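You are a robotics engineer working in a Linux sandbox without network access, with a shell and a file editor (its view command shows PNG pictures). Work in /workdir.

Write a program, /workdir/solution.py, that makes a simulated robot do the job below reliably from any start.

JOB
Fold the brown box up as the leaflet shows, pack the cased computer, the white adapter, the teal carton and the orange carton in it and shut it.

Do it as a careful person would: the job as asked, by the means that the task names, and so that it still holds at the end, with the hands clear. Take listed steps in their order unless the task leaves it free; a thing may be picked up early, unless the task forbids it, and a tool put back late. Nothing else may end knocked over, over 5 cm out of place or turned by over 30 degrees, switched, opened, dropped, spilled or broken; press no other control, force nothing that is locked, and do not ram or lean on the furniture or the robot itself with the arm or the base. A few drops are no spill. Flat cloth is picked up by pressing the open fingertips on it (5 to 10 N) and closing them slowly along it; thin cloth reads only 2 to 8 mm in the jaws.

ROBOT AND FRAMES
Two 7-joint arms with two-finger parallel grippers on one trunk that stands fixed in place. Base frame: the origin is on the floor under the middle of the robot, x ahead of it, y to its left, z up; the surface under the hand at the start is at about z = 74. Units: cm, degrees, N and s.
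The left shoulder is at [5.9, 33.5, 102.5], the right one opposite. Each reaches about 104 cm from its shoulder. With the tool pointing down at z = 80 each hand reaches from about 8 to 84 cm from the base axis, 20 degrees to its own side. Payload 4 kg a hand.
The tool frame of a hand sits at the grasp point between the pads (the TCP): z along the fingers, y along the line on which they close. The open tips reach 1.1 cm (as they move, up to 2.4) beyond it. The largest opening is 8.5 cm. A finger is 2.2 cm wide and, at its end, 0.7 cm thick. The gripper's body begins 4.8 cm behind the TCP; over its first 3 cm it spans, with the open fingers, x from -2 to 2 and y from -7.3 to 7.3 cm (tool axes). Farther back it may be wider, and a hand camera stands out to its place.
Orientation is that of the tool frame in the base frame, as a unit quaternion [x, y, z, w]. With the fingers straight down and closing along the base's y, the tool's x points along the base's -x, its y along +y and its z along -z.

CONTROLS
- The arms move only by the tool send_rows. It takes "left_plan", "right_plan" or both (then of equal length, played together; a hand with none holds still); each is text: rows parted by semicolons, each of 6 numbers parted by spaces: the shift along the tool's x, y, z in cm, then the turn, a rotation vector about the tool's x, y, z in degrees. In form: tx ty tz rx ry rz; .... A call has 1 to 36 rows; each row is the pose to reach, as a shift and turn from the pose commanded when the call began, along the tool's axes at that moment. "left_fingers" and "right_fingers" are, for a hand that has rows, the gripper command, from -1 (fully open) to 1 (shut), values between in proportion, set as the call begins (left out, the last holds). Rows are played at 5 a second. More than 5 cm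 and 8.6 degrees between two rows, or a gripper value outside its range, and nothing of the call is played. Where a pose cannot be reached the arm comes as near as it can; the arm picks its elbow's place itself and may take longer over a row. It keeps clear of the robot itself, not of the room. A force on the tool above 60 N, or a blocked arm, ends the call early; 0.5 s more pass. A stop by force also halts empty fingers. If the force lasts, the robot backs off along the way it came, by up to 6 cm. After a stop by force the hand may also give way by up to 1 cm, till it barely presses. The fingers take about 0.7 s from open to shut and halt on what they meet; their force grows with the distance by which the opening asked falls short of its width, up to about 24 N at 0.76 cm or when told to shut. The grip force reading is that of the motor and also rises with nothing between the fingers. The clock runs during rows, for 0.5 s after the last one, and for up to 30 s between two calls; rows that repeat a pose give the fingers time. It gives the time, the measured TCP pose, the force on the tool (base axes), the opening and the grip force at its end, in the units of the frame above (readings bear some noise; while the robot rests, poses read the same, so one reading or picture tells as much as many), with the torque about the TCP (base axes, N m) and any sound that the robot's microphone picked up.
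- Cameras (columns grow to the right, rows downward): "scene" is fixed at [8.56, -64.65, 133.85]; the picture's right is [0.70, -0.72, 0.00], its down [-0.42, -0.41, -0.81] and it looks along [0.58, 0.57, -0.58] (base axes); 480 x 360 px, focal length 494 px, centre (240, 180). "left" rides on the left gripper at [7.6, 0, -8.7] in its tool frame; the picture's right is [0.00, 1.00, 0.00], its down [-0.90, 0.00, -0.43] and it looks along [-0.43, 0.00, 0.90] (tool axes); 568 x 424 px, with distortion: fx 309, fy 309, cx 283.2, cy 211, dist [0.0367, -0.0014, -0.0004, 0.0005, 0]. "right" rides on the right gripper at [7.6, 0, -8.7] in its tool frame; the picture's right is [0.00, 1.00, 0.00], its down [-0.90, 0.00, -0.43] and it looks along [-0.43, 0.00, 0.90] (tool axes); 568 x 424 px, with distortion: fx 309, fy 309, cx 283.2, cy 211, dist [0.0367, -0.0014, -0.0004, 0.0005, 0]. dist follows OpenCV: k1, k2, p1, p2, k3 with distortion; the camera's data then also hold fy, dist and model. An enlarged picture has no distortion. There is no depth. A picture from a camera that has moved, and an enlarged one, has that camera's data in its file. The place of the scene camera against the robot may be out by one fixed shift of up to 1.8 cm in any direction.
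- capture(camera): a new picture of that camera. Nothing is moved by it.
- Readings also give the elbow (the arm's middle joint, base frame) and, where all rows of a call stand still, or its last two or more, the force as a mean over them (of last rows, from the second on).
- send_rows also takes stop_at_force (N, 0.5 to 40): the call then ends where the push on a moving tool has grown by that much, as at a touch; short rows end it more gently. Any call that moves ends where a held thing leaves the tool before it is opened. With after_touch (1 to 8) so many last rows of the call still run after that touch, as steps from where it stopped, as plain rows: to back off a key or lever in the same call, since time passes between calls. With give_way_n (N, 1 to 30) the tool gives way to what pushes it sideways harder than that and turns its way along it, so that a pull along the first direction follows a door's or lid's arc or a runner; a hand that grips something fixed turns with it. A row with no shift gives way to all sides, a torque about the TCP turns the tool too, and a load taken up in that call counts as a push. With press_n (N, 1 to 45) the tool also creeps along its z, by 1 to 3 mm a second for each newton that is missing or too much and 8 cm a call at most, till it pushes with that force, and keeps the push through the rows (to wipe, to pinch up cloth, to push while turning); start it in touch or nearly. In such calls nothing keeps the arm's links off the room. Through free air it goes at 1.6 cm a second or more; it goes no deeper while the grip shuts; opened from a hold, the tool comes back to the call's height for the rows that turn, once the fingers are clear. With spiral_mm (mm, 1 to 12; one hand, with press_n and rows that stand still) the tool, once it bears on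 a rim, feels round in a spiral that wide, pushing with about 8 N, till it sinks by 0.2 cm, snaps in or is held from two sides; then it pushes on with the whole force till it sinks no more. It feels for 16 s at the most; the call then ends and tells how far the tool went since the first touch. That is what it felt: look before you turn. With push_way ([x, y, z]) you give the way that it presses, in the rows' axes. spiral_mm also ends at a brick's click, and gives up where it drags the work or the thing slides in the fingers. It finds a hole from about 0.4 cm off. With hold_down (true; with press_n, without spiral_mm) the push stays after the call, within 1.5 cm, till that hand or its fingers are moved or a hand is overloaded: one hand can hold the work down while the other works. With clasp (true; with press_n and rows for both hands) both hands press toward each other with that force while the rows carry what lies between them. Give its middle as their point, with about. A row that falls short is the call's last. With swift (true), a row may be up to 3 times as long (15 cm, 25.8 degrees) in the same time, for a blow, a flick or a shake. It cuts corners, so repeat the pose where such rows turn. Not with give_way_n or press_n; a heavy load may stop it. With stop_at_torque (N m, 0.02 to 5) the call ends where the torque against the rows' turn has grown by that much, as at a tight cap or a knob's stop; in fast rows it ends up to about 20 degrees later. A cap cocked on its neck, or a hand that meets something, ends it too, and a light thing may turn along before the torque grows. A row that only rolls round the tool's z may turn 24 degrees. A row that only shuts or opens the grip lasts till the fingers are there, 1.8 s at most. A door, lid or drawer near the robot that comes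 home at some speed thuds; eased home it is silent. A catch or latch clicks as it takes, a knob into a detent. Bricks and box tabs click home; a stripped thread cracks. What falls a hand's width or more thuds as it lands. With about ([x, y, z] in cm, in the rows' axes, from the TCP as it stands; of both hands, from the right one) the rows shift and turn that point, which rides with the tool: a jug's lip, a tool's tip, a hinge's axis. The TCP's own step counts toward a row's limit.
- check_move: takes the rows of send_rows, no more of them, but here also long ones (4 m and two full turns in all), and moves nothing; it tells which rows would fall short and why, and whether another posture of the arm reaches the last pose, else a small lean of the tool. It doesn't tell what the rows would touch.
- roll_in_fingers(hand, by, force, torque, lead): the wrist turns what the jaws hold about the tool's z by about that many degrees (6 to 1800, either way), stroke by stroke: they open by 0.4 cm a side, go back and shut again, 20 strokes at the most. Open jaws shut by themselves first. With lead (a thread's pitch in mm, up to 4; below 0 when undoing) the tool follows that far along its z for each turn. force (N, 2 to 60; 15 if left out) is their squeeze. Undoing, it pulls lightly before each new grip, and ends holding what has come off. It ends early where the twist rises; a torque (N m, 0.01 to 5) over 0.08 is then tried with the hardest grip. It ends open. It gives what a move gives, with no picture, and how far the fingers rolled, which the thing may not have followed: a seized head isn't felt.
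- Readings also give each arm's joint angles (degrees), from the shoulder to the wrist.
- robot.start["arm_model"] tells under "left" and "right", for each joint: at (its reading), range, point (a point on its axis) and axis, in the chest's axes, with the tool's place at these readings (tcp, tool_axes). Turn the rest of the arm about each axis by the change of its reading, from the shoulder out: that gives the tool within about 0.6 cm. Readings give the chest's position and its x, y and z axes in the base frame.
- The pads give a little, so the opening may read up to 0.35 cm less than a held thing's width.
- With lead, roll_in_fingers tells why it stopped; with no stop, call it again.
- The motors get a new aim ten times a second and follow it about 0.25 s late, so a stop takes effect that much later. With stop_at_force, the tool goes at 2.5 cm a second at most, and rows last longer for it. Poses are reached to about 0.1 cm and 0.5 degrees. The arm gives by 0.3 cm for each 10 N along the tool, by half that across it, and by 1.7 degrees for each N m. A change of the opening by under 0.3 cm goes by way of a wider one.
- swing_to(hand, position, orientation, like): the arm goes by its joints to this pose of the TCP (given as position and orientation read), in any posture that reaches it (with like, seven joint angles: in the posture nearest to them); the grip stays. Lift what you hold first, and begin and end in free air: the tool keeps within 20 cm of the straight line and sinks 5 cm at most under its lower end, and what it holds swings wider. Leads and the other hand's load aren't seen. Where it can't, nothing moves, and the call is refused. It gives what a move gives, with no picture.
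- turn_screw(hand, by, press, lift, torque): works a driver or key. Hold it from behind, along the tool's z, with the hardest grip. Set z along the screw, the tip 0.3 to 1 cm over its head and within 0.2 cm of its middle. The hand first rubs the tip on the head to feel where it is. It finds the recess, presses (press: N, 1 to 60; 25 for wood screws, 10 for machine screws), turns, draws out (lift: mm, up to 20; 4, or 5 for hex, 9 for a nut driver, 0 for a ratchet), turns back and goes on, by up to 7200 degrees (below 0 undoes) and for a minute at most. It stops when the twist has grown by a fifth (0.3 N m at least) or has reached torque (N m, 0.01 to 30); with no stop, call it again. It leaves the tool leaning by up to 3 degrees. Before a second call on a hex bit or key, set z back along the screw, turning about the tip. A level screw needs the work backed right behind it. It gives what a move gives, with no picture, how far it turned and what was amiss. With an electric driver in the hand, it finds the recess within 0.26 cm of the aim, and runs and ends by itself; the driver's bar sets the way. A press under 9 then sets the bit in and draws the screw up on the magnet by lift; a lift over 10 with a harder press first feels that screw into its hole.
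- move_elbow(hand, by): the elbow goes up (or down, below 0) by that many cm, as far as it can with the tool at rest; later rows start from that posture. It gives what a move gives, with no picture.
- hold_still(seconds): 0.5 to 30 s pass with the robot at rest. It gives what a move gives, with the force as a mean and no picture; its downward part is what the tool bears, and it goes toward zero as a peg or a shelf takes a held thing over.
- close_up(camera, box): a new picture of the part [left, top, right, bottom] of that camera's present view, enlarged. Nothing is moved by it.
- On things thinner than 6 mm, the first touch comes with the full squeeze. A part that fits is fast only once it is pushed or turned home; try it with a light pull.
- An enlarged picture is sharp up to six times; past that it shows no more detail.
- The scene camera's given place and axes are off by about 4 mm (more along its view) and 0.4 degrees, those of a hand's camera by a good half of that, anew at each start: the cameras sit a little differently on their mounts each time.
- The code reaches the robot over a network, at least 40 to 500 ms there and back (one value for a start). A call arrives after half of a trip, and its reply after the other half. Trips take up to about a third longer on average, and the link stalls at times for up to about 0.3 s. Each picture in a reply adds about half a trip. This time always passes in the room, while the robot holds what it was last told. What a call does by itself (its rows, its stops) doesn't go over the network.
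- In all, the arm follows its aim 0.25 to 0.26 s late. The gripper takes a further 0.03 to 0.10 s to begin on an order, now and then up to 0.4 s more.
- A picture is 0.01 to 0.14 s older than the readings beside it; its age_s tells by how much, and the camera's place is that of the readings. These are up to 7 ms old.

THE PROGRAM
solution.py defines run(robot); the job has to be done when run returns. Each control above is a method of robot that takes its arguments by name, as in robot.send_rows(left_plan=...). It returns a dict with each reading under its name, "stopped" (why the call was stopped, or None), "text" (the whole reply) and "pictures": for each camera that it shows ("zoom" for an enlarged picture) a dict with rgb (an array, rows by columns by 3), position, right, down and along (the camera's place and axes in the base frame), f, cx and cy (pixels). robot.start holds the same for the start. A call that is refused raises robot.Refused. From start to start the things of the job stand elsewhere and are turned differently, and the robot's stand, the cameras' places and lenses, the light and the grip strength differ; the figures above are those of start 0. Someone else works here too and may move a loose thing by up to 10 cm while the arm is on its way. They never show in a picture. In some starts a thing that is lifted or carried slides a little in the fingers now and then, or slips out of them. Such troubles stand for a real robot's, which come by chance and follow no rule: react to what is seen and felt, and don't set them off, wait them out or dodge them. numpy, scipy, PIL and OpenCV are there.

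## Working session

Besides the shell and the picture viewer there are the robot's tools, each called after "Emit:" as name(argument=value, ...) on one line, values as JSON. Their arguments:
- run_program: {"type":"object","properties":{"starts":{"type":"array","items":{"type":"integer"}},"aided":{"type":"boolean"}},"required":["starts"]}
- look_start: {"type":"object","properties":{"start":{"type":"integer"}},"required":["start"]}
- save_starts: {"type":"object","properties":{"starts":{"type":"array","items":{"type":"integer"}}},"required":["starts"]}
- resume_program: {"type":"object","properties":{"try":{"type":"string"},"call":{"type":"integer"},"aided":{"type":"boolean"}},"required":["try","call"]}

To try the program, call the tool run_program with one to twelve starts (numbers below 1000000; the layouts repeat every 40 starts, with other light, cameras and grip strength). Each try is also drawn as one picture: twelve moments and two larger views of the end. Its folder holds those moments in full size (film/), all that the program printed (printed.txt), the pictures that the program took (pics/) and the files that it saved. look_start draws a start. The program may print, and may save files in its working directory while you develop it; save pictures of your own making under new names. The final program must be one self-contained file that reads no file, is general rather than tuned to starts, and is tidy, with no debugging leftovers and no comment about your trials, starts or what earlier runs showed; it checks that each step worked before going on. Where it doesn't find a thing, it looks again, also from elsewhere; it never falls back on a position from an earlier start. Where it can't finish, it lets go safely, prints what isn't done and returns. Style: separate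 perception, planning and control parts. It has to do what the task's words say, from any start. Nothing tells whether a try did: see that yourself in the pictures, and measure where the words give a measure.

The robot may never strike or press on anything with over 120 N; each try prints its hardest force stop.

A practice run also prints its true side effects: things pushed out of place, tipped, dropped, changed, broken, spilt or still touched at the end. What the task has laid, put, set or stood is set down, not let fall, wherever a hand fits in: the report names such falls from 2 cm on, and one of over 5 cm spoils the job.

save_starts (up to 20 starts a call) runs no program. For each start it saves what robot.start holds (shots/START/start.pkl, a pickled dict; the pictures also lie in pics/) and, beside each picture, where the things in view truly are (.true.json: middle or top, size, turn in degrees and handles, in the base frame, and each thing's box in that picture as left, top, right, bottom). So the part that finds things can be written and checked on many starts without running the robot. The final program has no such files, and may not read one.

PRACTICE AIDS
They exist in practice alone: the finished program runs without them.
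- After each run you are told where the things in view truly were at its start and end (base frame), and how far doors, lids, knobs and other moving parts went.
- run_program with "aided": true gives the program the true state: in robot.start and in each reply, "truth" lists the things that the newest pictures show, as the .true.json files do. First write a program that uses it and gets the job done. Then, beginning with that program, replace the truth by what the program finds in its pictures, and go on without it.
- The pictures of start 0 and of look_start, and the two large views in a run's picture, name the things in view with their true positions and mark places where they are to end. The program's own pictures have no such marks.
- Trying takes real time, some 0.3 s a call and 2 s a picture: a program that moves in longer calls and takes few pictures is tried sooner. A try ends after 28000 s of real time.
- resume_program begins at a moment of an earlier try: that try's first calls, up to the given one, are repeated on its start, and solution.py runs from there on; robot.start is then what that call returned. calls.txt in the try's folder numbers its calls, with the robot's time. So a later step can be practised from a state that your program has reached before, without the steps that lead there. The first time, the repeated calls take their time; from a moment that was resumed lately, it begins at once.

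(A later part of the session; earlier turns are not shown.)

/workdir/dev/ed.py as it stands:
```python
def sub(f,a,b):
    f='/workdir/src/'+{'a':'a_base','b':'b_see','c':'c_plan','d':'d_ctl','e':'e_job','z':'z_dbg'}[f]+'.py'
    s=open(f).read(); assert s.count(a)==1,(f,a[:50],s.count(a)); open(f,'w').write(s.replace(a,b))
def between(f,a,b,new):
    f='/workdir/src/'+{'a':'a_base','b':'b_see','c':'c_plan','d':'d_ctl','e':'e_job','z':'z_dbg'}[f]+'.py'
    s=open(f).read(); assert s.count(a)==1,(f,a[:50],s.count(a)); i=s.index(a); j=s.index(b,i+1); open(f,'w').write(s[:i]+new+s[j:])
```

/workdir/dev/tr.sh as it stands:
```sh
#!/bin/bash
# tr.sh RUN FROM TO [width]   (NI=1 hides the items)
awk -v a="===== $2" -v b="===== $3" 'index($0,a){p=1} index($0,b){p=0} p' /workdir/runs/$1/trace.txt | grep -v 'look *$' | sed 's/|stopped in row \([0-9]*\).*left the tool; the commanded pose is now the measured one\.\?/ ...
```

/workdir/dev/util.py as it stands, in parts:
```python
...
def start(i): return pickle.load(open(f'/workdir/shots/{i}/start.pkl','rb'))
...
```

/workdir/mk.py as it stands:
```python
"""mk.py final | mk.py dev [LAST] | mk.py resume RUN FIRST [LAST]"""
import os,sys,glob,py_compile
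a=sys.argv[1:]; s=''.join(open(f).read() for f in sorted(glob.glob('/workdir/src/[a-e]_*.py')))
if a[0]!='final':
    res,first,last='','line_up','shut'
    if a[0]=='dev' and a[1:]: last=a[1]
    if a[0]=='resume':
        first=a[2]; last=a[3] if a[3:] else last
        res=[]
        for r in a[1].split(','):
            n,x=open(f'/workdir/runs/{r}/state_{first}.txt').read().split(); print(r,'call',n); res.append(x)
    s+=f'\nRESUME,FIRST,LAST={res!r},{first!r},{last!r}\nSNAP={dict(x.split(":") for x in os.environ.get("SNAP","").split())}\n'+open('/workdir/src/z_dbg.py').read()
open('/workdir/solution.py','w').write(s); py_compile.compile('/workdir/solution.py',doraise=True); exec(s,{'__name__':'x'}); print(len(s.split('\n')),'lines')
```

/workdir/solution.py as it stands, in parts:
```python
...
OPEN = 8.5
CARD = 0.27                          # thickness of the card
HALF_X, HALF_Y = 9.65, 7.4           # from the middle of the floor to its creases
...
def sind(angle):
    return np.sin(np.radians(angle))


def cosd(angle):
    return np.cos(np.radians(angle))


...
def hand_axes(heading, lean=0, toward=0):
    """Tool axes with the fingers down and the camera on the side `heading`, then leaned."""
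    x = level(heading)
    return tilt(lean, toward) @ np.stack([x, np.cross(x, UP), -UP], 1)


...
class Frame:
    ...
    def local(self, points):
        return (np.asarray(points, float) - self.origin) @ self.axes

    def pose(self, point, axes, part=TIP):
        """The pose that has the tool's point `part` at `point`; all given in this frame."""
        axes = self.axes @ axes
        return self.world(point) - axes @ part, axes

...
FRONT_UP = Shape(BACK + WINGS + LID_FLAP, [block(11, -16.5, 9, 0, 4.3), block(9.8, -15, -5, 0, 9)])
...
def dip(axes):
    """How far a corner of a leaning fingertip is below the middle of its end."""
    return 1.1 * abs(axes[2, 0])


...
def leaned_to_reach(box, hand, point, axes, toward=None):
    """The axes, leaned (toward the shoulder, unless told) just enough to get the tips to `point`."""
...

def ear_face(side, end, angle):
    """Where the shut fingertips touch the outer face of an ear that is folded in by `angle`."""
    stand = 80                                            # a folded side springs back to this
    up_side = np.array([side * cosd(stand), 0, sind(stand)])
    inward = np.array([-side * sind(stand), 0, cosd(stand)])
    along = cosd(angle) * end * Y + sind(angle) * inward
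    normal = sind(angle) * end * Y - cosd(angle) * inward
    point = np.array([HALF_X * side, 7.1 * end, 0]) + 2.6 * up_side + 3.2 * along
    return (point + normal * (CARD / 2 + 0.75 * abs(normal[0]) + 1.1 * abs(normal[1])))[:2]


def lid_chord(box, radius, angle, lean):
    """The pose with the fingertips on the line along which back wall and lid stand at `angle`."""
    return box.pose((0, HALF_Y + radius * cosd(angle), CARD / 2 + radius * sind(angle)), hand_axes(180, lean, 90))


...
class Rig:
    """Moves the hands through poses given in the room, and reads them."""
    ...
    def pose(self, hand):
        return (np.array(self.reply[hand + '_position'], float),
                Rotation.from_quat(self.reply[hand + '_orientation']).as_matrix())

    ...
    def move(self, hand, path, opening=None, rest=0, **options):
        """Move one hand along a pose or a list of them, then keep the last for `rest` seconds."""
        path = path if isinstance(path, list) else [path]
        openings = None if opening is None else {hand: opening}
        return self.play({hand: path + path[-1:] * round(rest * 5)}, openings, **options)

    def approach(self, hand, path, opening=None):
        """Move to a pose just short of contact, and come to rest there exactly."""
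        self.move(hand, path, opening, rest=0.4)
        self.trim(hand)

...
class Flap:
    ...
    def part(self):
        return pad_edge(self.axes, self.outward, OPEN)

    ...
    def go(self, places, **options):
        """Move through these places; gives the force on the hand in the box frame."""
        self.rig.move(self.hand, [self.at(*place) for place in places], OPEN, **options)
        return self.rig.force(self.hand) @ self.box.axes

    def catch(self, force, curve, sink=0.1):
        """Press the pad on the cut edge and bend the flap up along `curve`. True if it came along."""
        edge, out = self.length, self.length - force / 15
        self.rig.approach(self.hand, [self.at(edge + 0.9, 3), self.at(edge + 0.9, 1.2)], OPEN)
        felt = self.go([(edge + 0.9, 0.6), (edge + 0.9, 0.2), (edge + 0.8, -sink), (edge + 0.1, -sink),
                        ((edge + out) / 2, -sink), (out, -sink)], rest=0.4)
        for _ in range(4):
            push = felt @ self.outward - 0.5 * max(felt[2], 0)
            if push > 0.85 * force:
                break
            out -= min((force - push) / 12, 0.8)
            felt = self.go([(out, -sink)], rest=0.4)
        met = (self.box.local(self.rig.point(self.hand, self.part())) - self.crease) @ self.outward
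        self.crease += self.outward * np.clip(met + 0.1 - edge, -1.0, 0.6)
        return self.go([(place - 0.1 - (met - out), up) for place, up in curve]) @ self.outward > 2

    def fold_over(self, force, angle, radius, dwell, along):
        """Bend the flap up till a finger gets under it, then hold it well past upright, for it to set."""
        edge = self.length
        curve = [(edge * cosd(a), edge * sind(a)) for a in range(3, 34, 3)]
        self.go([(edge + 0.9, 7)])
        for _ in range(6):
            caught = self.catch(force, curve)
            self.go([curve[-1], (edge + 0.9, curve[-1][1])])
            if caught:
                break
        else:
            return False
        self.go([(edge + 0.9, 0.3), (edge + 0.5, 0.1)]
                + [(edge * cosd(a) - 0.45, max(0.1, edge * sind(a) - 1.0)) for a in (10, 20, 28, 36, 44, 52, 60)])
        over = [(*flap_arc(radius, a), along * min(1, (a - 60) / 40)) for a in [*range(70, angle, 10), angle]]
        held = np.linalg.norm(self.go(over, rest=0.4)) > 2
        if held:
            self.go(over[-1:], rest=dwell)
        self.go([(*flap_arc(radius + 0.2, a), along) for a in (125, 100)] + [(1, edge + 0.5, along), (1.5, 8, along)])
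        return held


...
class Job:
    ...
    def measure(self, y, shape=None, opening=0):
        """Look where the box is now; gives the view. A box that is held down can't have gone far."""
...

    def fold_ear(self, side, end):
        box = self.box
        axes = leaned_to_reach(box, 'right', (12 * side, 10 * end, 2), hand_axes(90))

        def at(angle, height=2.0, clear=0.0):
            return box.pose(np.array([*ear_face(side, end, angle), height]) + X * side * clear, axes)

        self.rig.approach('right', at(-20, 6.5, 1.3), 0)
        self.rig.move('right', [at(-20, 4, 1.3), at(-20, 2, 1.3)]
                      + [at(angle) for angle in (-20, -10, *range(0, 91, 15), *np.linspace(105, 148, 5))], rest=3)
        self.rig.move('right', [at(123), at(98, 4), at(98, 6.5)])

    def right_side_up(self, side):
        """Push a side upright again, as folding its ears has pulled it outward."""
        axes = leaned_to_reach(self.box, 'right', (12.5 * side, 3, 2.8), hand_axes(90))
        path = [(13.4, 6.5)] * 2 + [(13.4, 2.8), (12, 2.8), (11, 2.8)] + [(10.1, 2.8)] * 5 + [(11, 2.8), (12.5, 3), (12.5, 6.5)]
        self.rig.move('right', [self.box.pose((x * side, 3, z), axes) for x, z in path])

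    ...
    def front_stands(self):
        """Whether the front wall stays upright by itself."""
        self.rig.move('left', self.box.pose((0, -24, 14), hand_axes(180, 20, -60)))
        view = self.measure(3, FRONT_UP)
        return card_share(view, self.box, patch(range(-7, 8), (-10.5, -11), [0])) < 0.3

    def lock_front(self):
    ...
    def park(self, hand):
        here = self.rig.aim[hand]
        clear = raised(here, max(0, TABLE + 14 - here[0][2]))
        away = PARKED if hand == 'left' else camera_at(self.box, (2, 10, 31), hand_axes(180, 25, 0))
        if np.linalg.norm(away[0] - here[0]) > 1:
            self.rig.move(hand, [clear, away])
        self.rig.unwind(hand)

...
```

```bash
cd /workdir && NI=1 dev/tr.sh 063_start76 lock_front zzz 150 | tail -42
```

```text
150 crease_front L [1.8 -6.0 5.6] F[1 -2 13] o0.01 rhold-0 WT54
151 crease_front L [1.9 -5.9 5.2] F[0 0 14] o0.01 rhold0 WT74 RFE97 LS86
152 crease_front L [1.8 -6.0 5.1] F[0 1 13] o0.01 rhold-0 WT79 RFE90
153 crease_front L [2.0 -13.0 6.9] F[0 1 0] o0.01 rhold-0 box[60.0,-28.4,74.2]-179t0 IW2 WT42 RFE87 FW52 LFE87
154 roll_front.approach L [2.0 -12.6 6.5] F[0 0 0] o0.01 rhold1 
155 roll_front L [2.0 -6.7 7.1] F[0 -1 0] o0.01 rhold0 WT48 FW76 LS80
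156 roll_front L [2.1 -5.0 6.6] F[0 -1 1] o0.01 rhold-0 WT54 FW86 RFE89 LFE92
157 roll_front L [2.0 -4.2 5.8] F[0 -1 3] o0.01 rhold1 IW8 WT62 FW91 LFE100 LS82
158 roll_front L [2.0 -4.2 4.9] F[1 0 5] o0.01 rhold1 WT79 FW88 LFE96 LS86
159 roll_front L [2.0 -4.2 3.7] F[1 1 6] o0.01 rhold1 IW11 WT97 LFE94 LS91
160 roll_front L [2.0 -4.2 3.1] F[1 2 8] o0.01 rhold0 IW27 LFE92
161 roll_front L [2.0 -12.5 10.4] F[0 0 1] o0.01 rhold-0 RFE87 IW12 WT55 FW52 LFE87
162 pinch_front.approach L [1.1 -13.4 4.1] F[0 0 0] o4.52 rhold0 
163 pinch_front L [0.9 -5.7 4.1] F[0 -4 1] o4.54 rhold0 box[60.1,-28.8,74.2]-179t0 WT60 FW85 RFE89 LFE95 LS80
164 pinch_front L [0.9 -5.3 3.3] F[-1 -2 3] o4.54 rhold0 WT72 IW16 FW91 LFE104 LS85
165 pinch_front L [0.8 -5.4 2.8] F[1 -2 0] o4.07 rhold0 |LEFT3 WT86 LFE100 LS90
166 pinch_front L [0.8 -5.5 2.7] F[-1 -2 3] o4.07 rhold-0 IW18
167 pinch_front L [0.9 -5.6 2.2] F[-1 -1 3] o3.75 rhold-1 WT98 IW25 LFE93
168 pinch_front L [0.8 -5.9 1.5] F[1 -1 5] o3.19 rhold-2 IW44
169 pinch_front L [0.8 -6.2 1.3] F[-1 -1 6] o2.49 rhold-2 IW57 LFE91
170 pinch_front L [0.8 -6.5 1.4] F[-1 2 5] o2.22 rhold-2 WT94 IW64 FW88
171 pinch_front L [0.8 -6.8 1.3] F[-1 2 6] o1.65 rhold-1 WT78 IW90
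172 pinch_front L [0.8 -6.8 1.3] F[0 2 6] o1.46 rhold2 box[60.3,-28.6,74.4]-179t2 WT73 IW99
173 pinch_front L [0.8 -6.9 1.3] F[0 2 6] o1.42 rhold1 
174 pinch_front L [0.9 -7.0 1.3] F[-1 -1 5] o0.94 rhold-1 IW109
175 pinch_front.grip L [0.9 -7.0 1.3] F[0 0 0] o0.96 rhold0 WT78 IW102 LS88
176 pinch_front.grip L [0.9 -7.0 1.3] F[0 0 0] o1.22 rhold1 
177 pinch_front.grip L [0.9 -7.0 1.3] F[0 0 0] o1.65 rhold2 
178 pinch_front.grip L [0.9 -7.0 1.3] F[0 0 0] o3.05 rhold1 
179 pinch_front.grip L [0.9 -7.0 1.3] F[0 0 0] o5.56 rhold2 
180 pinch_front.lift L [0.9 -7.2 9.0 ] F[1 0 -1] o5.56 rhold1 
181 grip R [9.7 -0.5 1.3] F[0 0 0] o2.98 box[60.2,-28.6,74.2]-178t0
182 lift R [9.7 -0.6 8.0 ] F[0 1 0] o2.98 
183 front_stands L [0.1 -24.2 14.1] F[1 0 -1] o5.56 
184 front_stands.measure.view_box R [4.1 3.1 17.8] F[0 0 0] o0.02 
    fit_box 60.23 -28.81 181.36 moved 0.01 -0.23 -0.10 n 110/142 ERR 0.03 -0.21 -0.64
    card_share 0.00
TROUBLE the hands would meet
186 let_go.release.grip R [4.1 2.9 17.8] F[0 0 0] o1.50 
187 let_go.release.grip L [0.1 -24.4 14.1] F[0 0 0] o7.03 
188 let_go.<lambda>.lift R [4.2 2.9 20.0 ] F[0 0 0] o1.50 
189 let_go.<lambda>.lift L [0.1 -24.1 19.8] F[0 0 -1] o7.03 
```

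```bash
cd /workdir && NI=1 dev/tr.sh 063_start71 fold_sides fold_ears 150 | sed -n 5,48p;  grep folding_place runs/063_start71/trace.txt runs/063_start55/trace.txt
```

```text
32 fold_sides.hold.press L [-0.0 -1.4 0.9] F[2 -4 12] o0.00 
33 fold_sides.hold.press L [-0.0 -1.4 0.9] F[2 -3 20] o0.00 
34 fold_sides.hold.press L [-0.0 -1.4 0.9] F[1 0 23] o0.00 
35 fold_sides.hold.press L [-0.0 -1.4 0.9] F[1 -2 27] o0.00 
36 fold_sides.measure.view_box lhold27 R [4.1 9.0 18.1] F[0 0 0] o0.00 
    fit_box 54.76 -20.17 179.33 moved 0.03 -0.04 0.01 n 259/339 ERR 0.06 -0.07 0.33
38 fold_sides lhold26 R [11.3 6.0 8.4] F[1 0 0] o8.50 
39 fold_sides.fold_over lhold27 R [10.2 0.6 6.3] F[-1 -1 0] o8.50 
40 fold_over.catch.approach lhold27 R [10.3 0.7 0.5] F[0 0 0] o8.50 
41 fold_sides.fold_over.catch lhold26 R [9.4 0.4 -0.9] F[12 0 6] o8.50 
42 fold_sides.fold_over.catch lhold25 R [9.2 0.4 -1.0 ] F[14 0 5] o8.50 box[54.9,-20.1]180t0
43 fold_sides.fold_over.catch lhold25 R [8.4 0.5 1.3] F[12 1 2] o8.50 RS33
44 fold_sides.fold_over lhold24 R [10.1 0.4 1.6] F[0 0 0] o8.49 RS11
45 fold_sides.fold_over lhold25 R [7.2 0.4 1.8] F[8 0 4] o8.50 RS59
46 fold_sides.fold_over lhold24 R [2.8 3.3 1.4] F[2 -2 4] o8.50 RS134
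47 fold_sides.fold_over lhold24 R [2.8 3.3 1.4] F[2 -2 5] o8.50 
48 fold_sides.fold_over lhold24 R [2.8 3.3 1.4] F[2 -2 4] o8.50 
49 fold_sides.fold_over lhold24 R [6.7 3.4 7.1] F[0 0 -1] o8.50 RS80
50 fold_sides.measure.view_box lhold25 R [4.1 8.8 17.9] F[0 0 0] o0.00 
    fit_box 55.00 -20.24 180.78 moved 0.24 -0.07 1.44 n 138/171 ERR 0.00 -0.04 0.78
    card_share 0.00
52 fold_sides lhold24 R [-11.5 5.8 8.0 ] F[0 -1 -1] o8.50 
53 fold_sides.fold_over lhold24 R [-10.6 0.2 6.1] F[0 0 0] o8.50 
54 fold_over.catch.approach lhold25 R [-10.6 0.2 0.2] F[0 0 0] o8.50 
55 fold_sides.fold_over.catch lhold25 R [-8.5 0.8 -0.6] F[-1 0 1] o8.50 
56 fold_sides.fold_over.catch lhold24 R [-7.8 0.8 -0.6] F[-1 1 3] o8.50 
57 fold_sides.fold_over.catch lhold25 R [-7.0 0.8 -0.6] F[-1 0 2] o8.50 
58 fold_sides.fold_over.catch lhold24 R [-6.1 0.7 -0.6] F[-1 0 2] o8.50 
59 fold_sides.fold_over.catch lhold24 R [-5.3 0.7 -0.6] F[-1 0 2] o8.50 
60 fold_sides.fold_over.catch lhold24 R [-7.7 0.7 1.7] F[0 0 0] o8.50 
61 fold_sides.fold_over lhold25 R [-9.1 0.8 1.7] F[0 0 0] o8.50 
62 fold_over.catch.approach lhold25 R [-9.0 0.8 0.6] F[0 0 0] o8.50 
63 fold_sides.fold_over.catch lhold25 R [-8.0 0.4 -0.6] F[-2 0 4] o8.50 
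64 fold_sides.fold_over.catch lhold25 R [-7.3 0.4 -0.6] F[-2 0 4] o8.50 
65 fold_sides.fold_over.catch lhold25 R [-6.5 0.4 -0.6] F[-3 0 5] o8.50 
66 fold_sides.fold_over.catch lhold25 R [-5.7 0.5 -0.6] F[-2 0 4] o8.50 
67 fold_sides.fold_over.catch lhold25 R [-5.1 0.5 -0.6] F[-5 0 2] o8.50 
68 fold_sides.fold_over.catch lhold25 R [-6.1 0.5 1.3] F[0 1 0] o8.50 
69 fold_sides.fold_over lhold25 R [-8.5 0.4 1.4] F[0 1 1] o8.50 
70 fold_over.catch.approach lhold25 R [-8.4 0.4 0.3] F[0 0 -1] o8.50 
71 fold_sides.fold_over.catch lhold25 R [-6.9 0.5 -0.6] F[-2 1 4] o8.50 
72 fold_sides.fold_over.catch lhold25 R [-6.0 0.5 -0.6] F[-2 0 3] o8.50 
73 fold_sides.fold_over.catch lhold25 R [-5.2 0.5 -0.6] F[-4 -1 3] o8.50 
74 fold_sides.fold_over.catch lhold25 R [-4.6 0.5 -0.6] F[-7 0 2] o8.50 
runs/063_start71/trace.txt:    folding_place [ 54. -20. 180.] [ 39.   75.   33.5 -48.5]
runs/063_start55/trace.txt:    folding_place [ 50. -20. 180.] [ 44.5  80.5  33.5 -48.5]
```

```bash
cd /workdir && cat > dev/x2.py <<'EOF'
_mv=Rig.move
def _fine(self,hand,path,opening=None,rest=0,**k):
    if any(f.function in FINE for f in inspect.stack(0)) and isinstance(path,list) and len(path)>3:
        for p in path[:-1]: _mv(self,hand,p,opening,**k)
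        return _mv(self,hand,path[-1],opening,rest,**k)
    return _mv(self,hand,path,opening,rest,**k)
Rig.move=_fine
EOF
python3 mk.py resume 063_start55 fold_ears fold_ears; echo "FINE=['fold_ear']" >> solution.py; cat dev/x2.py >> solution.py; sed -i "s/'_w')\]/'_w','_fine')]/" src/z_dbg.py solution.py; for r in runs/06[03]_*; do echo -n "${r#runs/}: "; grep -h "fold_ear lhold" $r/trace.txt | grep -o "F\[[^]]*\].*" | awk 'NR%2==1' | sed -E 's/ o0\.[0-9]+//; s/box\[[^ ]*/box/' | tr '\n' '|' | cut -c1-170; echo; done
```

```text
063_start55 call 84
1692 lines
060_start1: F[0 0 0] LBE146 LS73|F[0 0 0] LFE153|F[0 0 0] RBE144 RS76|F[0 0 0] RFE152 RS74|

060_start13: F[1 0 0] LBE147 LS73|F[1 0 0] LFE153|F[0 0 0] RBE147 RS76|F[0 0 0] RFE148|

060_start22: F[1 0 0] LBE145 LS72|F[0 0 0] LFE149|F[0 1 0] RBE144 RS75|F[0 0 0] RFE150|

060_start23: F[1 0 0] LBE152 LS70|F[1 0 0] LFE159|F[0 0 0] RBE145 RS76|F[0 0 0] RFE143|F[0 0 0] RFE147 RS76|F[0 0 0] RFE147 RS76|

060_start27: F[0 0 0] LBE152 LS74|F[0 0 0] LFE149|F[-1 0 0] RBE148 RS75|F[0 0 0] RFE149|

060_start28: F[0 0 0] LBE151 LS73|F[0 0 0] LFE150|F[0 0 0] box RBE154 RS72|F[-1 0 0] RFE152|

060_start33: F[0 1 0] LBE143 LS71|F[0 0 0] LFE148|F[0 0 0] RBE148 RS75|F[0 0 1] RFE150|

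060_start34: F[0 0 0] LBE154 LS73|F[0 0 0] LFE145|F[-1 0 0] RBE152 RS73|F[0 0 0] RFE145 RS76|

060_start36: F[0 0 0] LBE147 LS71|F[0 0 1] LFE144|F[0 0 0] RBE148 RS74|F[0 0 0] RFE146|

060_start9: F[0 0 0] LBE152 LS72|F[0 0 0] LFE151|F[0 0 0] RBE144 RS76|F[0 0 0] RFE144|

063_start40: F[0 0 0] LBE150 LS70|F[0 0 0] LFE151|F[0 0 0] RBE145 RS75|F[0 0 0] RFE145|

063_start42: F[0 0 0] LBE150 LS72|F[0 0 0] LFE150|F[0 0 0] box RBE155 RS73|F[0 0 0] RFE148|

063_start43: F[0 0 0] LBE145 LS74|F[0 0 0] LFE149|F[0 0 0] RBE151 RS74|F[0 0 0] RFE150|

063_start55: F[0 0 0] LBE150 LS73|F[0 0 0] LFE150|F[5 18 4] box RBE17 RS111 BW-6 LID4|F[1 0 0] box RFE8 RS96|F[1 -6 0] box RFE86 FW-2 RS69|F[1 -5 0] RFE91 RS70|

063_start58: F[0 0 0] LBE147 LS73|F[0 0 0] LFE147|F[0 0 0] RBE148 RS75|F[-1 0 0] RFE150|

063_start59: F[0 0 0] LBE149 LS72|F[0 0 0] LFE148|F[0 0 0] RBE145 RS76|F[0 0 0] RFE145|

063_start71: F[0 0 0] |F[0 0 0] |F[0 0 0] |F[0 0 0] |F[0 0 0] |F[0 0 0] |

063_start74: F[1 0 0] LBE152 LS71|F[0 0 0] LFE150|F[0 0 0] RBE148 RS75|F[0 0 0] RFE147|

063_start76: F[0 0 0] LBE147 LS74|F[0 0 0] LFE154|F[0 0 0] RBE146 RS74|F[-1 0 0] RFE149|

063_start77: F[0 0 0] LBE150 LS72|F[0 0 0] LFE146|F[0 0 0] box RBE156 RS72|F[0 0 0] RFE147 RS74|
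```

Emit:
resume_program(try="runs/063_start55", call=84, aided=true)

```text
start 55: the program ran to its end; ended at 360 s after 112 calls; force stops 0; side effects: none; picture: runs/064_start55/film.png
truly, at the start (base frame, cm): brown box middle [54.1, -8.3, 74.1], turned -168.0 degrees; cased computer middle [71.6, 13.2, 75.3], turned -172.0 degrees; brown box inside top [54.2, -8.4, 74.3], turned -168.0 degrees; white adapter middle [51.7, 17.9, 75.2], turned 101.0 degrees; teal carton middle [81.4, 24.4, 75.2], turned -120.0 degrees; orange carton middle [70.0, 26.2, 75.1], turned 15.0 degrees; brown box back wall middle [56.1, -17.5, 74.1], turned to -0.0 degrees (shut 90.0, open 0.0); brown box right back ear middle [44.7, -19.9, 74.1], turned to 0.0 degrees (shut 90.0, open 0.0); brown box right side middle [42.7, -10.7, 74.1], turned to 0.0 degrees (shut 90.0, open 0.0); brown box lid middle [58.0, -26.3, 74.1], turned to 0.0 degrees (shut 90.0, open 0.0); brown box front wall middle [52.1, 1.0, 74.1], turned to -0.0 degrees (shut 90.0, open 0.0); brown box left back ear middle [67.5, -15.0, 74.1], turned to 0.0 degrees (shut 90.0, open 0.0); brown box left side middle [65.6, -5.8, 74.1], turned to 0.0 degrees (shut 90.0, open 0.0); brown box right lid wing middle [47.6, -28.8, 74.1], turned to 0.0 degrees (shut 90.0, open 0.0); brown box wall top middle [51.6, 3.3, 74.1], turned to -0.0 degrees (shut 90.0, open 0.0); brown box right front ear middle [40.7, -1.3, 74.1], turned to 0.0 degrees (shut 90.0, open 0.0)
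truly, at the end (base frame, cm): brown box middle [50.3, -20.5, 74.2], turned -179.0 degrees; cased computer middle [71.6, 13.2, 75.3], turned -172.0 degrees; brown box inside top [50.3, -20.7, 74.3], turned -179.0 degrees; white adapter middle [51.7, 17.9, 75.2], turned 101.0 degrees; teal carton middle [81.4, 24.4, 75.2], turned -120.0 degrees; orange carton middle [70.0, 26.2, 75.1], turned 15.0 degrees; brown box right back ear middle [42.9, -27.8, 76.5], turned to 90.0 degrees (shut 90.0, open 0.0); brown box right side middle [40.4, -20.8, 76.2], turned to 81.5 degrees (shut 90.0, open 0.0); brown box inner wall middle [50.0, -6.3, 74.1], turned to 0.1 degrees (shut 90.0, open 0.0); brown box right front ear middle [42.7, -13.5, 76.6], turned to 86.5 degrees (shut 90.0, open 0.0); brown box left front ear middle [57.6, -13.0, 76.6], turned to 84.1 degrees (shut 90.0, open 0.0); brown box wall top middle [50.0, -8.6, 74.2], turned to -0.1 degrees (shut 90.0, open 0.0); brown box front wall middle [50.1, -11.0, 74.2], turned to -0.0 degrees (shut 90.0, open 0.0); brown box back wall middle [50.6, -30.0, 74.2], turned to -0.0 degrees (shut 90.0, open 0.0); brown box left back ear middle [58.2, -27.6, 76.6], turned to 84.7 degrees (shut 90.0, open 0.0); brown box left side middle [60.3, -20.3, 76.2], turned to 79.6 degrees (shut 90.0, open 0.0)
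truly, parts that move: brown box back wall turns from 90 (shut) to 0 (open) degrees: -0 at the start, -4.4 to 0.1 on the way, -0 at the end; brown box right back ear turns from 90 (shut) to 0 (open) degrees: 0 at the start, -4.6 to 158.6 on the way, 90 at the end; brown box right side turns from 90 (shut) to 0 (open) degrees: 0 at the start, -0.3 to 136.5 on the way, 81.5 at the end; brown box lid turns from 90 (shut) to 0 (open) degrees: 0 at the start, -0.1 to 3.4 on the way, 0.6 at the end; brown box front wall turns from 90 (shut) to 0 (open) degrees: -0 at the start, -0.1 to 1 on the way, -0 at the end; brown box left back ear turns from 90 (shut) to 0 (open) degrees: 0 at the start, -0.1 to 150.1 on the way, 84.7 at the end; brown box left side turns from 90 (shut) to 0 (open) degrees: 0 at the start, 0 to 133.8 on the way, 79.6 at the end; brown box right lid wing turns from 90 (shut) to 0 (open) degrees: 0 at the start, 0 to 0.3 on the way, 0.2 at the end
The box is folded, packed and shut.
```

```bash
cd /workdir && NI=1 dev/tr.sh 064_start55 fold_ears zzz 150 | grep fold_ear | sed 's/fold_ears.fold_ear//; s/o0.0[0-9]//' | sed -n '9,22p;48,66p;69,80p'
```

```text
94  lhold17 R [-13.6 9.7 4.2] F[0 -1 1]  
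95  lhold18 R [-13.5 9.7 2.1] F[0 0 0]  
96  lhold16 R [-12.3 9.7 2.1] F[0 0 1]  
97  lhold17 R [-11.7 10.1 2.1] F[0 1 0]  
98  lhold17 R [-11.1 10.4 2.1] F[-1 1 -1]  LBE8 LS84
99  lhold18 R [-10.6 10.5 2.0 ] F[-1 0 0]  LBE10 LS90
100  lhold17 R [-9.7 10.6 2.1] F[-1 0 0]  LBE23 LS92
101  lhold17 R [-9.0 10.4 2.1] F[-1 1 -1]  LBE38
102  lhold17 R [-8.2 10.0 2.1] F[-1 0 0]  LBE53
103  lhold17 R [-7.4 9.4 2.1] F[-1 0 0]  LBE72
104  lhold16 R [-7.0 8.4 2.2] F[-1 1 -1]  LBE91 LS89
105  lhold16 R [-6.8 7.7 2.2] F[0 1 0]  LBE108 LS85
106  lhold17 R [-6.7 7.1 2.1] F[0 0 0]  LBE119 LS82
107  lhold17 R [-6.9 6.4 2.1] F[0 0 1]  LBE131 LS79
134  lhold17 R [13.6 9.7 2.1] F[-1 0 0]  
135  lhold17 R [12.3 9.8 2.1] F[0 0 0]  
136  lhold18 R [11.7 10.0 2.1] F[0 -1 0]  
137  lhold16 R [11.0 10.3 2.0 ] F[1 0 -1]  RBE8 RS88
138  lhold16 R [10.3 10.5 2.1] F[2 0 -1]  RBE14 RS92
139  lhold17 R [9.7 10.5 2.1] F[1 0 1]  RBE23 RS95
140  lhold17 R [9.0 10.5 2.1] F[4 3 4]  box[49.5,-20.6,74.2]179t0 RBE28 RS98
141  lhold17 R [8.3 10.2 2.2] F[3 5 2]  RBE39 BW-4 LID3
142  lhold17 R [7.5 9.3 2.1] F[1 2 0]  box[49.9,-20.4,74.2]-180t0 RBE67 RS93 BW-2 LID1
143  lhold17 R [7.0 8.4 2.1] F[0 2 1]  RBE100
144  lhold17 R [6.6 7.6 2.1] F[-1 1 1]  RBE119 RS84
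145  lhold18 R [6.7 7.0 2.1] F[0 1 0]  RBE130 RS79
146  lhold18 R [6.7 6.4 2.1] F[-1 1 0]  RBE140 RS76
147  lhold18 R [6.9 5.8 2.2] F[-1 1 1]  RBE147 RS73
148  lhold18 R [7.3 5.1 2.1] F[-1 0 0]  RBE159 RS70
149  lhold18 R [6.7 8.0 6.6] F[0 0 0]  RBE90
150 .approach lhold17 R [13.7 -9.6 6.5] F[0 0 0]  
151  lhold18 R [13.6 -9.8 4.0 ] F[0 -1 0]  
152  lhold18 R [13.6 -9.8 2.1] F[-1 1 0]  
155  lhold17 R [11.0 -10.3 2.1] F[1 1 0]  RFE7 RS83
156  lhold18 R [10.3 -10.6 2.1] F[0 0 1]  RFE11 RS88
157  lhold19 R [9.6 -10.7 2.2] F[1 1 0]  RFE19 RS91
158  lhold18 R [8.9 -10.5 2.2] F[1 -1 0]  RFE32
159  lhold19 R [8.1 -10.1 2.2] F[0 0 1]  RFE47
160  lhold18 R [7.5 -9.4 2.1] F[1 -1 1]  RFE62
161  lhold18 R [7.0 -8.4 2.2] F[1 -1 -1]  RFE84
162  lhold18 R [6.8 -7.8 2.2] F[0 -1 0]  RFE97 RS88
163  lhold18 R [6.6 -7.1 2.2] F[0 -1 0]  RFE112 RS86
164  lhold18 R [6.7 -6.5 2.2] F[-1 -1 1]  RFE125 RS83
165  lhold18 R [6.9 -5.9 2.1] F[0 0 0]  RFE137 RS78
166  lhold18 R [7.3 -5.3 2.2] F[-1 0 0]  RFE148 RS73
```

```bash
cd /workdir && cat > /tmp/e1.py <<'EOF'
exec(open('dev/ed.py').read())
between('c', 'def ear_face(', 'def lid_chord(', '''def ear_push(side, end, angle):
    """The place (x, y) and heading of the shut fingertips that fold an ear in by `angle`.

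    At first they turn with the ear, to meet it with their straight flank. Their tapered back
    would push high up, tip the side inward and so jam the ear on the floor.
    """
    stand = 80                                            # a folded side springs back to this
    up_side = np.array([side * cosd(stand), 0, sind(stand)])
    inward = np.array([-side * sind(stand), 0, cosd(stand)])
    along = cosd(angle) * end * Y + sind(angle) * inward
    normal = sind(angle) * end * Y - cosd(angle) * inward
    twist = np.clip(angle - 8, 0, 60)
    half_fingers = 1.1 * abs(cosd(angle - twist)) + 0.9 * abs(sind(angle - twist))
    point = np.array([HALF_X * side, 7.1 * end, 0]) + 2.6 * up_side + 3.3 * along
    return (point + normal * (CARD / 2 + half_fingers))[:2], 180 + side * end * twist


''')
between('e', '    def fold_ear(self, side, end):', '    def right_side_up(', '''    def fold_ear(self, side, end):
        box = self.box

        def at(angle, height=1.5, clear=0.0):
            (x, y), heading = ear_push(side, end, angle)
            axes = leaned_to_reach(box, 'right', (12 * side, 10 * end, 2), hand_axes(heading))
            return box.pose((x + side * clear, y, height + dip(axes)), axes)

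        self.rig.approach('right', at(-15, 6.5, 1.1), 0)
        self.rig.move('right', [at(-15, 4, 1.1), at(-15, 1.5, 1.1)]
                      + [at(angle) for angle in (-15, *range(0, 91, 8), *np.linspace(105, 148, 5))], rest=3)
        self.rig.move('right', [at(123), at(98, 4), at(98, 6.5)])

''')
between('e', '    def catch(self, force, curve, sink=0.1):', '    def fold_over(', '''    def catch(self, force, curve, sink=0.1):
        """Press the pad on the cut edge and bend the flap up along `curve`. True if it came along."""
        edge, out = self.length, self.length - force / 15
        self.rig.approach(self.hand, [self.at(edge + 0.9, 3), self.at(edge + 0.9, 1.2)], OPEN)
        felt = self.go([(edge + 0.9, 0.6), (edge + 0.9, 0.2), (edge + 0.8, -sink), (edge + 0.5, -sink)], rest=0.4)
        for _ in range(3):
            if felt[2] > 2.5:
                break
            sink += 0.13
            felt = self.go([(edge + 0.5, -sink)], rest=0.4)
        felt = self.go([(edge + 0.1, -sink), ((edge + out) / 2, -sink), (out, -sink)], rest=0.4)
        for _ in range(4):
            push = felt @ self.outward - 0.5 * max(felt[2], 0)
            met = (self.box.local(self.rig.point(self.hand, self.part())) - self.crease) @ self.outward
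            if push > 0.85 * force or met < edge - 1.2:
                break
            out -= min((force - push) / 12, 0.8)
            felt = self.go([(out, -sink)], rest=0.4)
        if push < 0.4 * force:       # the pad has come down on the card, or slid over its edge
            self.go([(out, 1.2)])
            self.crease += self.outward * 0.3
            return False
        self.crease += self.outward * np.clip(met + 0.1 - edge, -1.0, 0.6)
        return self.go([(place - 0.1 - (met - out), up) for place, up in curve]) @ self.outward > 2

''')
sub('e', '''        view = self.measure(3, FRONT_UP)
        return card_share''', '''        view = self.measure(3, FRONT_UP)
        self.park('right')
        return card_share''')
EOF
python3 /tmp/e1.py;  python3 mk.py resume 063_start55 fold_ears fold_ears; echo "FINE=['fold_ear']" >> solution.py; cat dev/x2.py >> solution.py; python3 -c "
import pickle; d=pickle.load(open('/workdir/shots/0/start.pkl','rb')); print([j['range'] for j in d['arm_model']['right']['joints']] if 'joints' in d['arm_model']['right'] else d['arm_model']['right'])"
```

```text
063_start55 call 84
1709 lines
{'at': [-5.98, 33.77, -43.22, 82.5, 23.46, 72.96, 140.75], 'range': [[-175.0, 175.0], [-126.0, 126.0], [-175.0, 175.0], [2.0, 145.0], [-175.0, 175.0], [-117.0, 117.0], [-175.0, 175.0]], 'point': [[6.0, -33.0, -12.84], [5.94, -33.53, 0.0], [17.51, -35.39, 17.49], [28.83, -36.1, 35.22], [43.94, -22.99, 29.35], [51.77, -16.57, 26.25], [51.76, -16.55, 9.5]], 'axis': [[0.0, 0.0, 1.0], [0.1041, 0.9946, 0.0], [-0.5529, 0.0579, -0.8313], [-0.4903, 0.784, 0.3807], [-0.7402, -0.6052, 0.293], [-0.633, 0.7742, 0.0], [0.0, 0.0, 1.0]], 'slides': [False, False, False, False, False, False, False], 'tcp': [51.76, -16.55, -4.7], 'tool_axes': [[-1.0, -0.0003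, 0.0], [-0.0003, 1.0, 0.0], [0.0, 0.0, -1.0]]}
```

Emit:
resume_program(try="runs/063_start55", call=84, aided=true)

```text
start 55: the program ran to its end; ended at 343 s after 107 calls; force stops 0; side effects: none; picture: runs/065_start55/film.png
truly, at the start (base frame, cm): brown box middle [54.1, -8.3, 74.1], turned -168.0 degrees; cased computer middle [71.6, 13.2, 75.3], turned -172.0 degrees; brown box inside top [54.2, -8.4, 74.3], turned -168.0 degrees; white adapter middle [51.7, 17.9, 75.2], turned 101.0 degrees; teal carton middle [81.4, 24.4, 75.2], turned -120.0 degrees; orange carton middle [70.0, 26.2, 75.1], turned 15.0 degrees; brown box back wall middle [56.1, -17.5, 74.1], turned to -0.0 degrees (shut 90.0, open 0.0); brown box right back ear middle [44.7, -19.9, 74.1], turned to 0.0 degrees (shut 90.0, open 0.0); brown box right side middle [42.7, -10.7, 74.1], turned to 0.0 degrees (shut 90.0, open 0.0); brown box lid middle [58.0, -26.3, 74.1], turned to 0.0 degrees (shut 90.0, open 0.0); brown box front wall middle [52.1, 1.0, 74.1], turned to -0.0 degrees (shut 90.0, open 0.0); brown box left back ear middle [67.5, -15.0, 74.1], turned to 0.0 degrees (shut 90.0, open 0.0); brown box left side middle [65.6, -5.8, 74.1], turned to 0.0 degrees (shut 90.0, open 0.0); brown box right lid wing middle [47.6, -28.8, 74.1], turned to 0.0 degrees (shut 90.0, open 0.0); brown box wall top middle [51.6, 3.3, 74.1], turned to -0.0 degrees (shut 90.0, open 0.0); brown box right front ear middle [40.7, -1.3, 74.1], turned to 0.0 degrees (shut 90.0, open 0.0)
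truly, at the end (base frame, cm): brown box middle [50.2, -20.6, 74.2], turned -179.0 degrees; cased computer middle [71.6, 13.2, 75.3], turned -172.0 degrees; brown box inside top [50.2, -20.8, 74.3], turned -179.0 degrees; white adapter middle [51.7, 17.9, 75.2], turned 101.0 degrees; teal carton middle [81.4, 24.4, 75.2], turned -120.0 degrees; brown box right back ear middle [42.6, -27.8, 76.5], turned to 88.7 degrees (shut 90.0, open 0.0); brown box right side middle [40.2, -20.7, 76.2], turned to 81.5 degrees (shut 90.0, open 0.0); brown box right front ear middle [42.6, -13.3, 76.5], turned to 82.9 degrees (shut 90.0, open 0.0); brown box inner wall middle [49.9, -6.4, 74.2], turned to 0.1 degrees (shut 90.0, open 0.0); brown box left front ear middle [57.5, -13.2, 76.6], turned to 85.4 degrees (shut 90.0, open 0.0); brown box wall top middle [50.0, -8.7, 74.2], turned to -0.1 degrees (shut 90.0, open 0.0); brown box front wall middle [50.0, -11.1, 74.2], turned to 0.0 degrees (shut 90.0, open 0.0); brown box back wall middle [50.3, -30.1, 74.2], turned to -0.0 degrees (shut 90.0, open 0.0); brown box left back ear middle [58.0, -27.7, 76.6], turned to 85.2 degrees (shut 90.0, open 0.0); brown box left side middle [60.2, -20.4, 76.2], turned to 79.7 degrees (shut 90.0, open 0.0); brown box right lid wing middle [39.7, -39.5, 74.2], turned to 0.2 degrees (shut 90.0, open 0.0)
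truly, parts that move: brown box back wall turns from 90 (shut) to 0 (open) degrees: -0 at the start, -0.3 to 0.1 on the way, -0 at the end; brown box right back ear turns from 90 (shut) to 0 (open) degrees: 0 at the start, -0.8 to 157 on the way, 88.7 at the end; brown box right side turns from 90 (shut) to 0 (open) degrees: 0 at the start, 0 to 90.4 on the way, 81.5 at the end; brown box lid turns from 90 (shut) to 0 (open) degrees: 0 at the start, -0.1 to 0 on the way, 0 at the end; brown box front wall turns from 90 (shut) to 0 (open) degrees: -0 at the start, -0 to 0.1 on the way, 0 at the end; brown box left back ear turns from 90 (shut) to 0 (open) degrees: 0 at the start, -0.1 to 150.6 on the way, 85.2 at the end; brown box left side turns from 90 (shut) to 0 (open) degrees: 0 at the start, 0 to 89.5 on the way, 79.7 at the end; brown box right lid wing turns from 90 (shut) to 0 (open) degrees: 0 at the start, 0 to 0.2 on the way, 0.2 at the end
The box is folded, packed and shut.
```

```bash
cd /workdir && NI=1 dev/tr.sh 065_start55 fold_ears zzz 150 | grep "fold_ear\|TROU" | sed 's/fold_ears.fold_ear//; s/o0.0[0-9]//; s/lhold[0-9]* R//' | awk '{$1=""; print}' | sed -n '12,200p' | grep "E[0-9]\|box\|Q\|TROU" | tr '\n' ';'
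```

```text
 [-11.2 10.4 1.6] F[-1 1 0] LBE6; [-10.5 10.8 1.5] F[0 1 0] LBE11 LS86; [-9.9 10.7 1.6] F[-1 0 -1] LBE18 LS88; [-9.5 10.7 1.5] F[-1 0 0] LBE24; [-9.0 10.7 1.6] F[-1 1 0] LBE31; [-8.4 10.4 1.6] F[0 1 0] LBE42; [-8.0 10.2 1.6] F[-1 2 -1] LBE51; [-7.7 9.9 1.6] F[-1 1 0] LBE58; [-7.4 9.6 1.6] F[0 2 0] LBE67; [-7.1 9.2 1.5] F[-1 0 0] LBE78; [-6.8 8.8 1.5] F[0 1 0] LBE86; [-6.5 7.8 1.5] F[0 2 1] LBE108 LS85; [-6.5 7.0 1.5] F[0 0 0] LBE120 LS82; [-6.6 6.4 1.5] F[1 1 0] LBE129 LS79; [-7.0 5.6 1.5] F[0 0 0] LBE142 LS77; [-7.4 5.0 1.5] F[0 0 0] LBE151 LS74; [-6.5 8.3 6.5] F[0 1 0] LBE86; [-11.3 -10.4 1.6] F[-1 0 1] LFE6 LS78; [-10.5 -10.7 1.6] F[-1 -1 -1] LFE12 LS84; [-10.0 -10.7 1.7] F[-1 0 1] LFE15 LS88; [-9.6 -10.6 1.7] F[-1 -1 0] LFE21; [-9.1 -10.5 1.6] F[-1 -1 -1] LFE29; [-8.6 -10.4 1.7] F[0 0 0] LFE36; [-8.2 -10.1 1.7] F[0 -1 0] LFE45; [-7.9 -9.7 1.6] F[0 -1 0] LFE54; [-7.5 -9.4 1.6] F[-1 -1 0] LFE62; [-7.3 -9.1 1.6] F[-2 0 0] LFE72; [-7.1 -8.7 1.6] F[0 -1 0] LFE83; [-6.7 -7.7 1.7] F[-1 -1 -1] LFE104; [-6.7 -7.0 1.7] F[0 -1 0] LFE119 LS83; [-6.7 -6.1 1.7] F[0 -1 1] LFE131 LS80; [-7.1 -5.4 1.7] F[0 1 1] LFE142 LS76; [-7.6 -4.8 1.7] F[0 0 0] LFE152 LS72; [-6.7 -8.1 6.6] F[0 0 0] LFE86; fold_ears.right_side_up [-12.6 2.8 6.7] F[-1 1 0] box[49.3,-20.7,74.2]179t0 LS80; fold_ears.measure.view_box [4.2 3.2 17.9] F[0 0 0]; [11.4 10.3 1.5] F[0 0 1] RBE2; [11.2 10.4 1.5] F[0 1 1] RBE6; [10.5 10.6 1.5] F[1 0 1] RBE10 RS88; [10.1 10.7 1.6] F[1 1 0] RBE16; [9.6 10.5 1.5] F[1 1 0] RBE24 RS90; [9.1 10.4 1.5] F[1 0 0] RBE33; [8.7 10.2 1.5] F[1 0 0] RBE43; [8.3 10.0 1.5] F[0 1 0] RBE53; [7.9 9.7 1.5] F[1 1 1] RBE63; [7.5 9.4 1.5] F[0 0 -1] RBE72; [7.3 9.1 1.5] F[0 1 1] RBE81 RS88; [7.1 8.7 1.6] F[1 0 1] RBE90; [6.8 7.6 1.5] F[0 0 1] RBE114 RS85; [6.8 6.8 1.5] F[0 1 0] RBE126 RS82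; [6.9 6.1 1.6] F[0 0 1] RBE136 RS80; [7.2 5.4 1.5] F[0 1 1] RBE146 RS78; [7.7 4.7 1.5] F[-1 0 0] RBE157 RS72; [6.8 8.1 6.5] F[1 0 0] RBE89; [11.2 -10.4 1.6] F[2 0 1] RFE7 RS81; [10.9 -10.6 1.6] F[1 -1 0] RFE9 RS85; [10.4 -10.7 1.5] F[1 1 0] RFE13 RS88; [9.9 -10.8 1.6] F[1 0 0] RFE17 RS90; [9.3 -10.7 1.6] F[1 -1 -1] RFE26; [8.9 -10.6 1.6] F[1 -1 1] RFE32; [8.4 -10.4 1.5] F[0 0 1] RFE40; [8.0 -10.2 1.6] F[1 0 0] RFE48; [7.7 -9.8 1.5] F[1 0 0] RFE56; [7.4 -9.5 1.5] F[1 -1 0] RFE63; [7.1 -9.3 1.5] F[0 -1 1] RFE70; [6.8 -8.8 1.5] F[1 -1 1] RFE79; [6.4 -7.8 1.6] F[-1 -1 0] RFE99; [6.4 -7.1 1.6] F[1 0 0] RFE113 RS86; [6.6 -6.3 1.5] F[0 0 0] RFE126 RS84; [6.9 -5.7 1.6] F[-1 -1 0] RFE136 RS80; [7.3 -5.0 1.6] F[0 0 0] RFE147 RS77; [6.5 -8.4 6.5] F[-1 0 0] RFE83; fold_ears.right_side_up [12.3 3.0 6.5] F[0 0 0] box[50.2,-20.6,74.2]-179t0 RS82; fold_ears.measure.view_box [4.0 2.9 17.9] F[0 0 0];
```

```bash
cd /workdir; ls; wc -l src/*.py; ls runs | tail -5
```

```text
__pycache__
dev
mk.py
pics
runs
shots
solution.py
src
start0
  178 src/a_base.py
  321 src/b_see.py
  204 src/c_plan.py
  161 src/d_ctl.py
  753 src/e_job.py
   88 src/z_dbg.py
 1705 total
063_start74
063_start76
063_start77
064_start55
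065_start55
```

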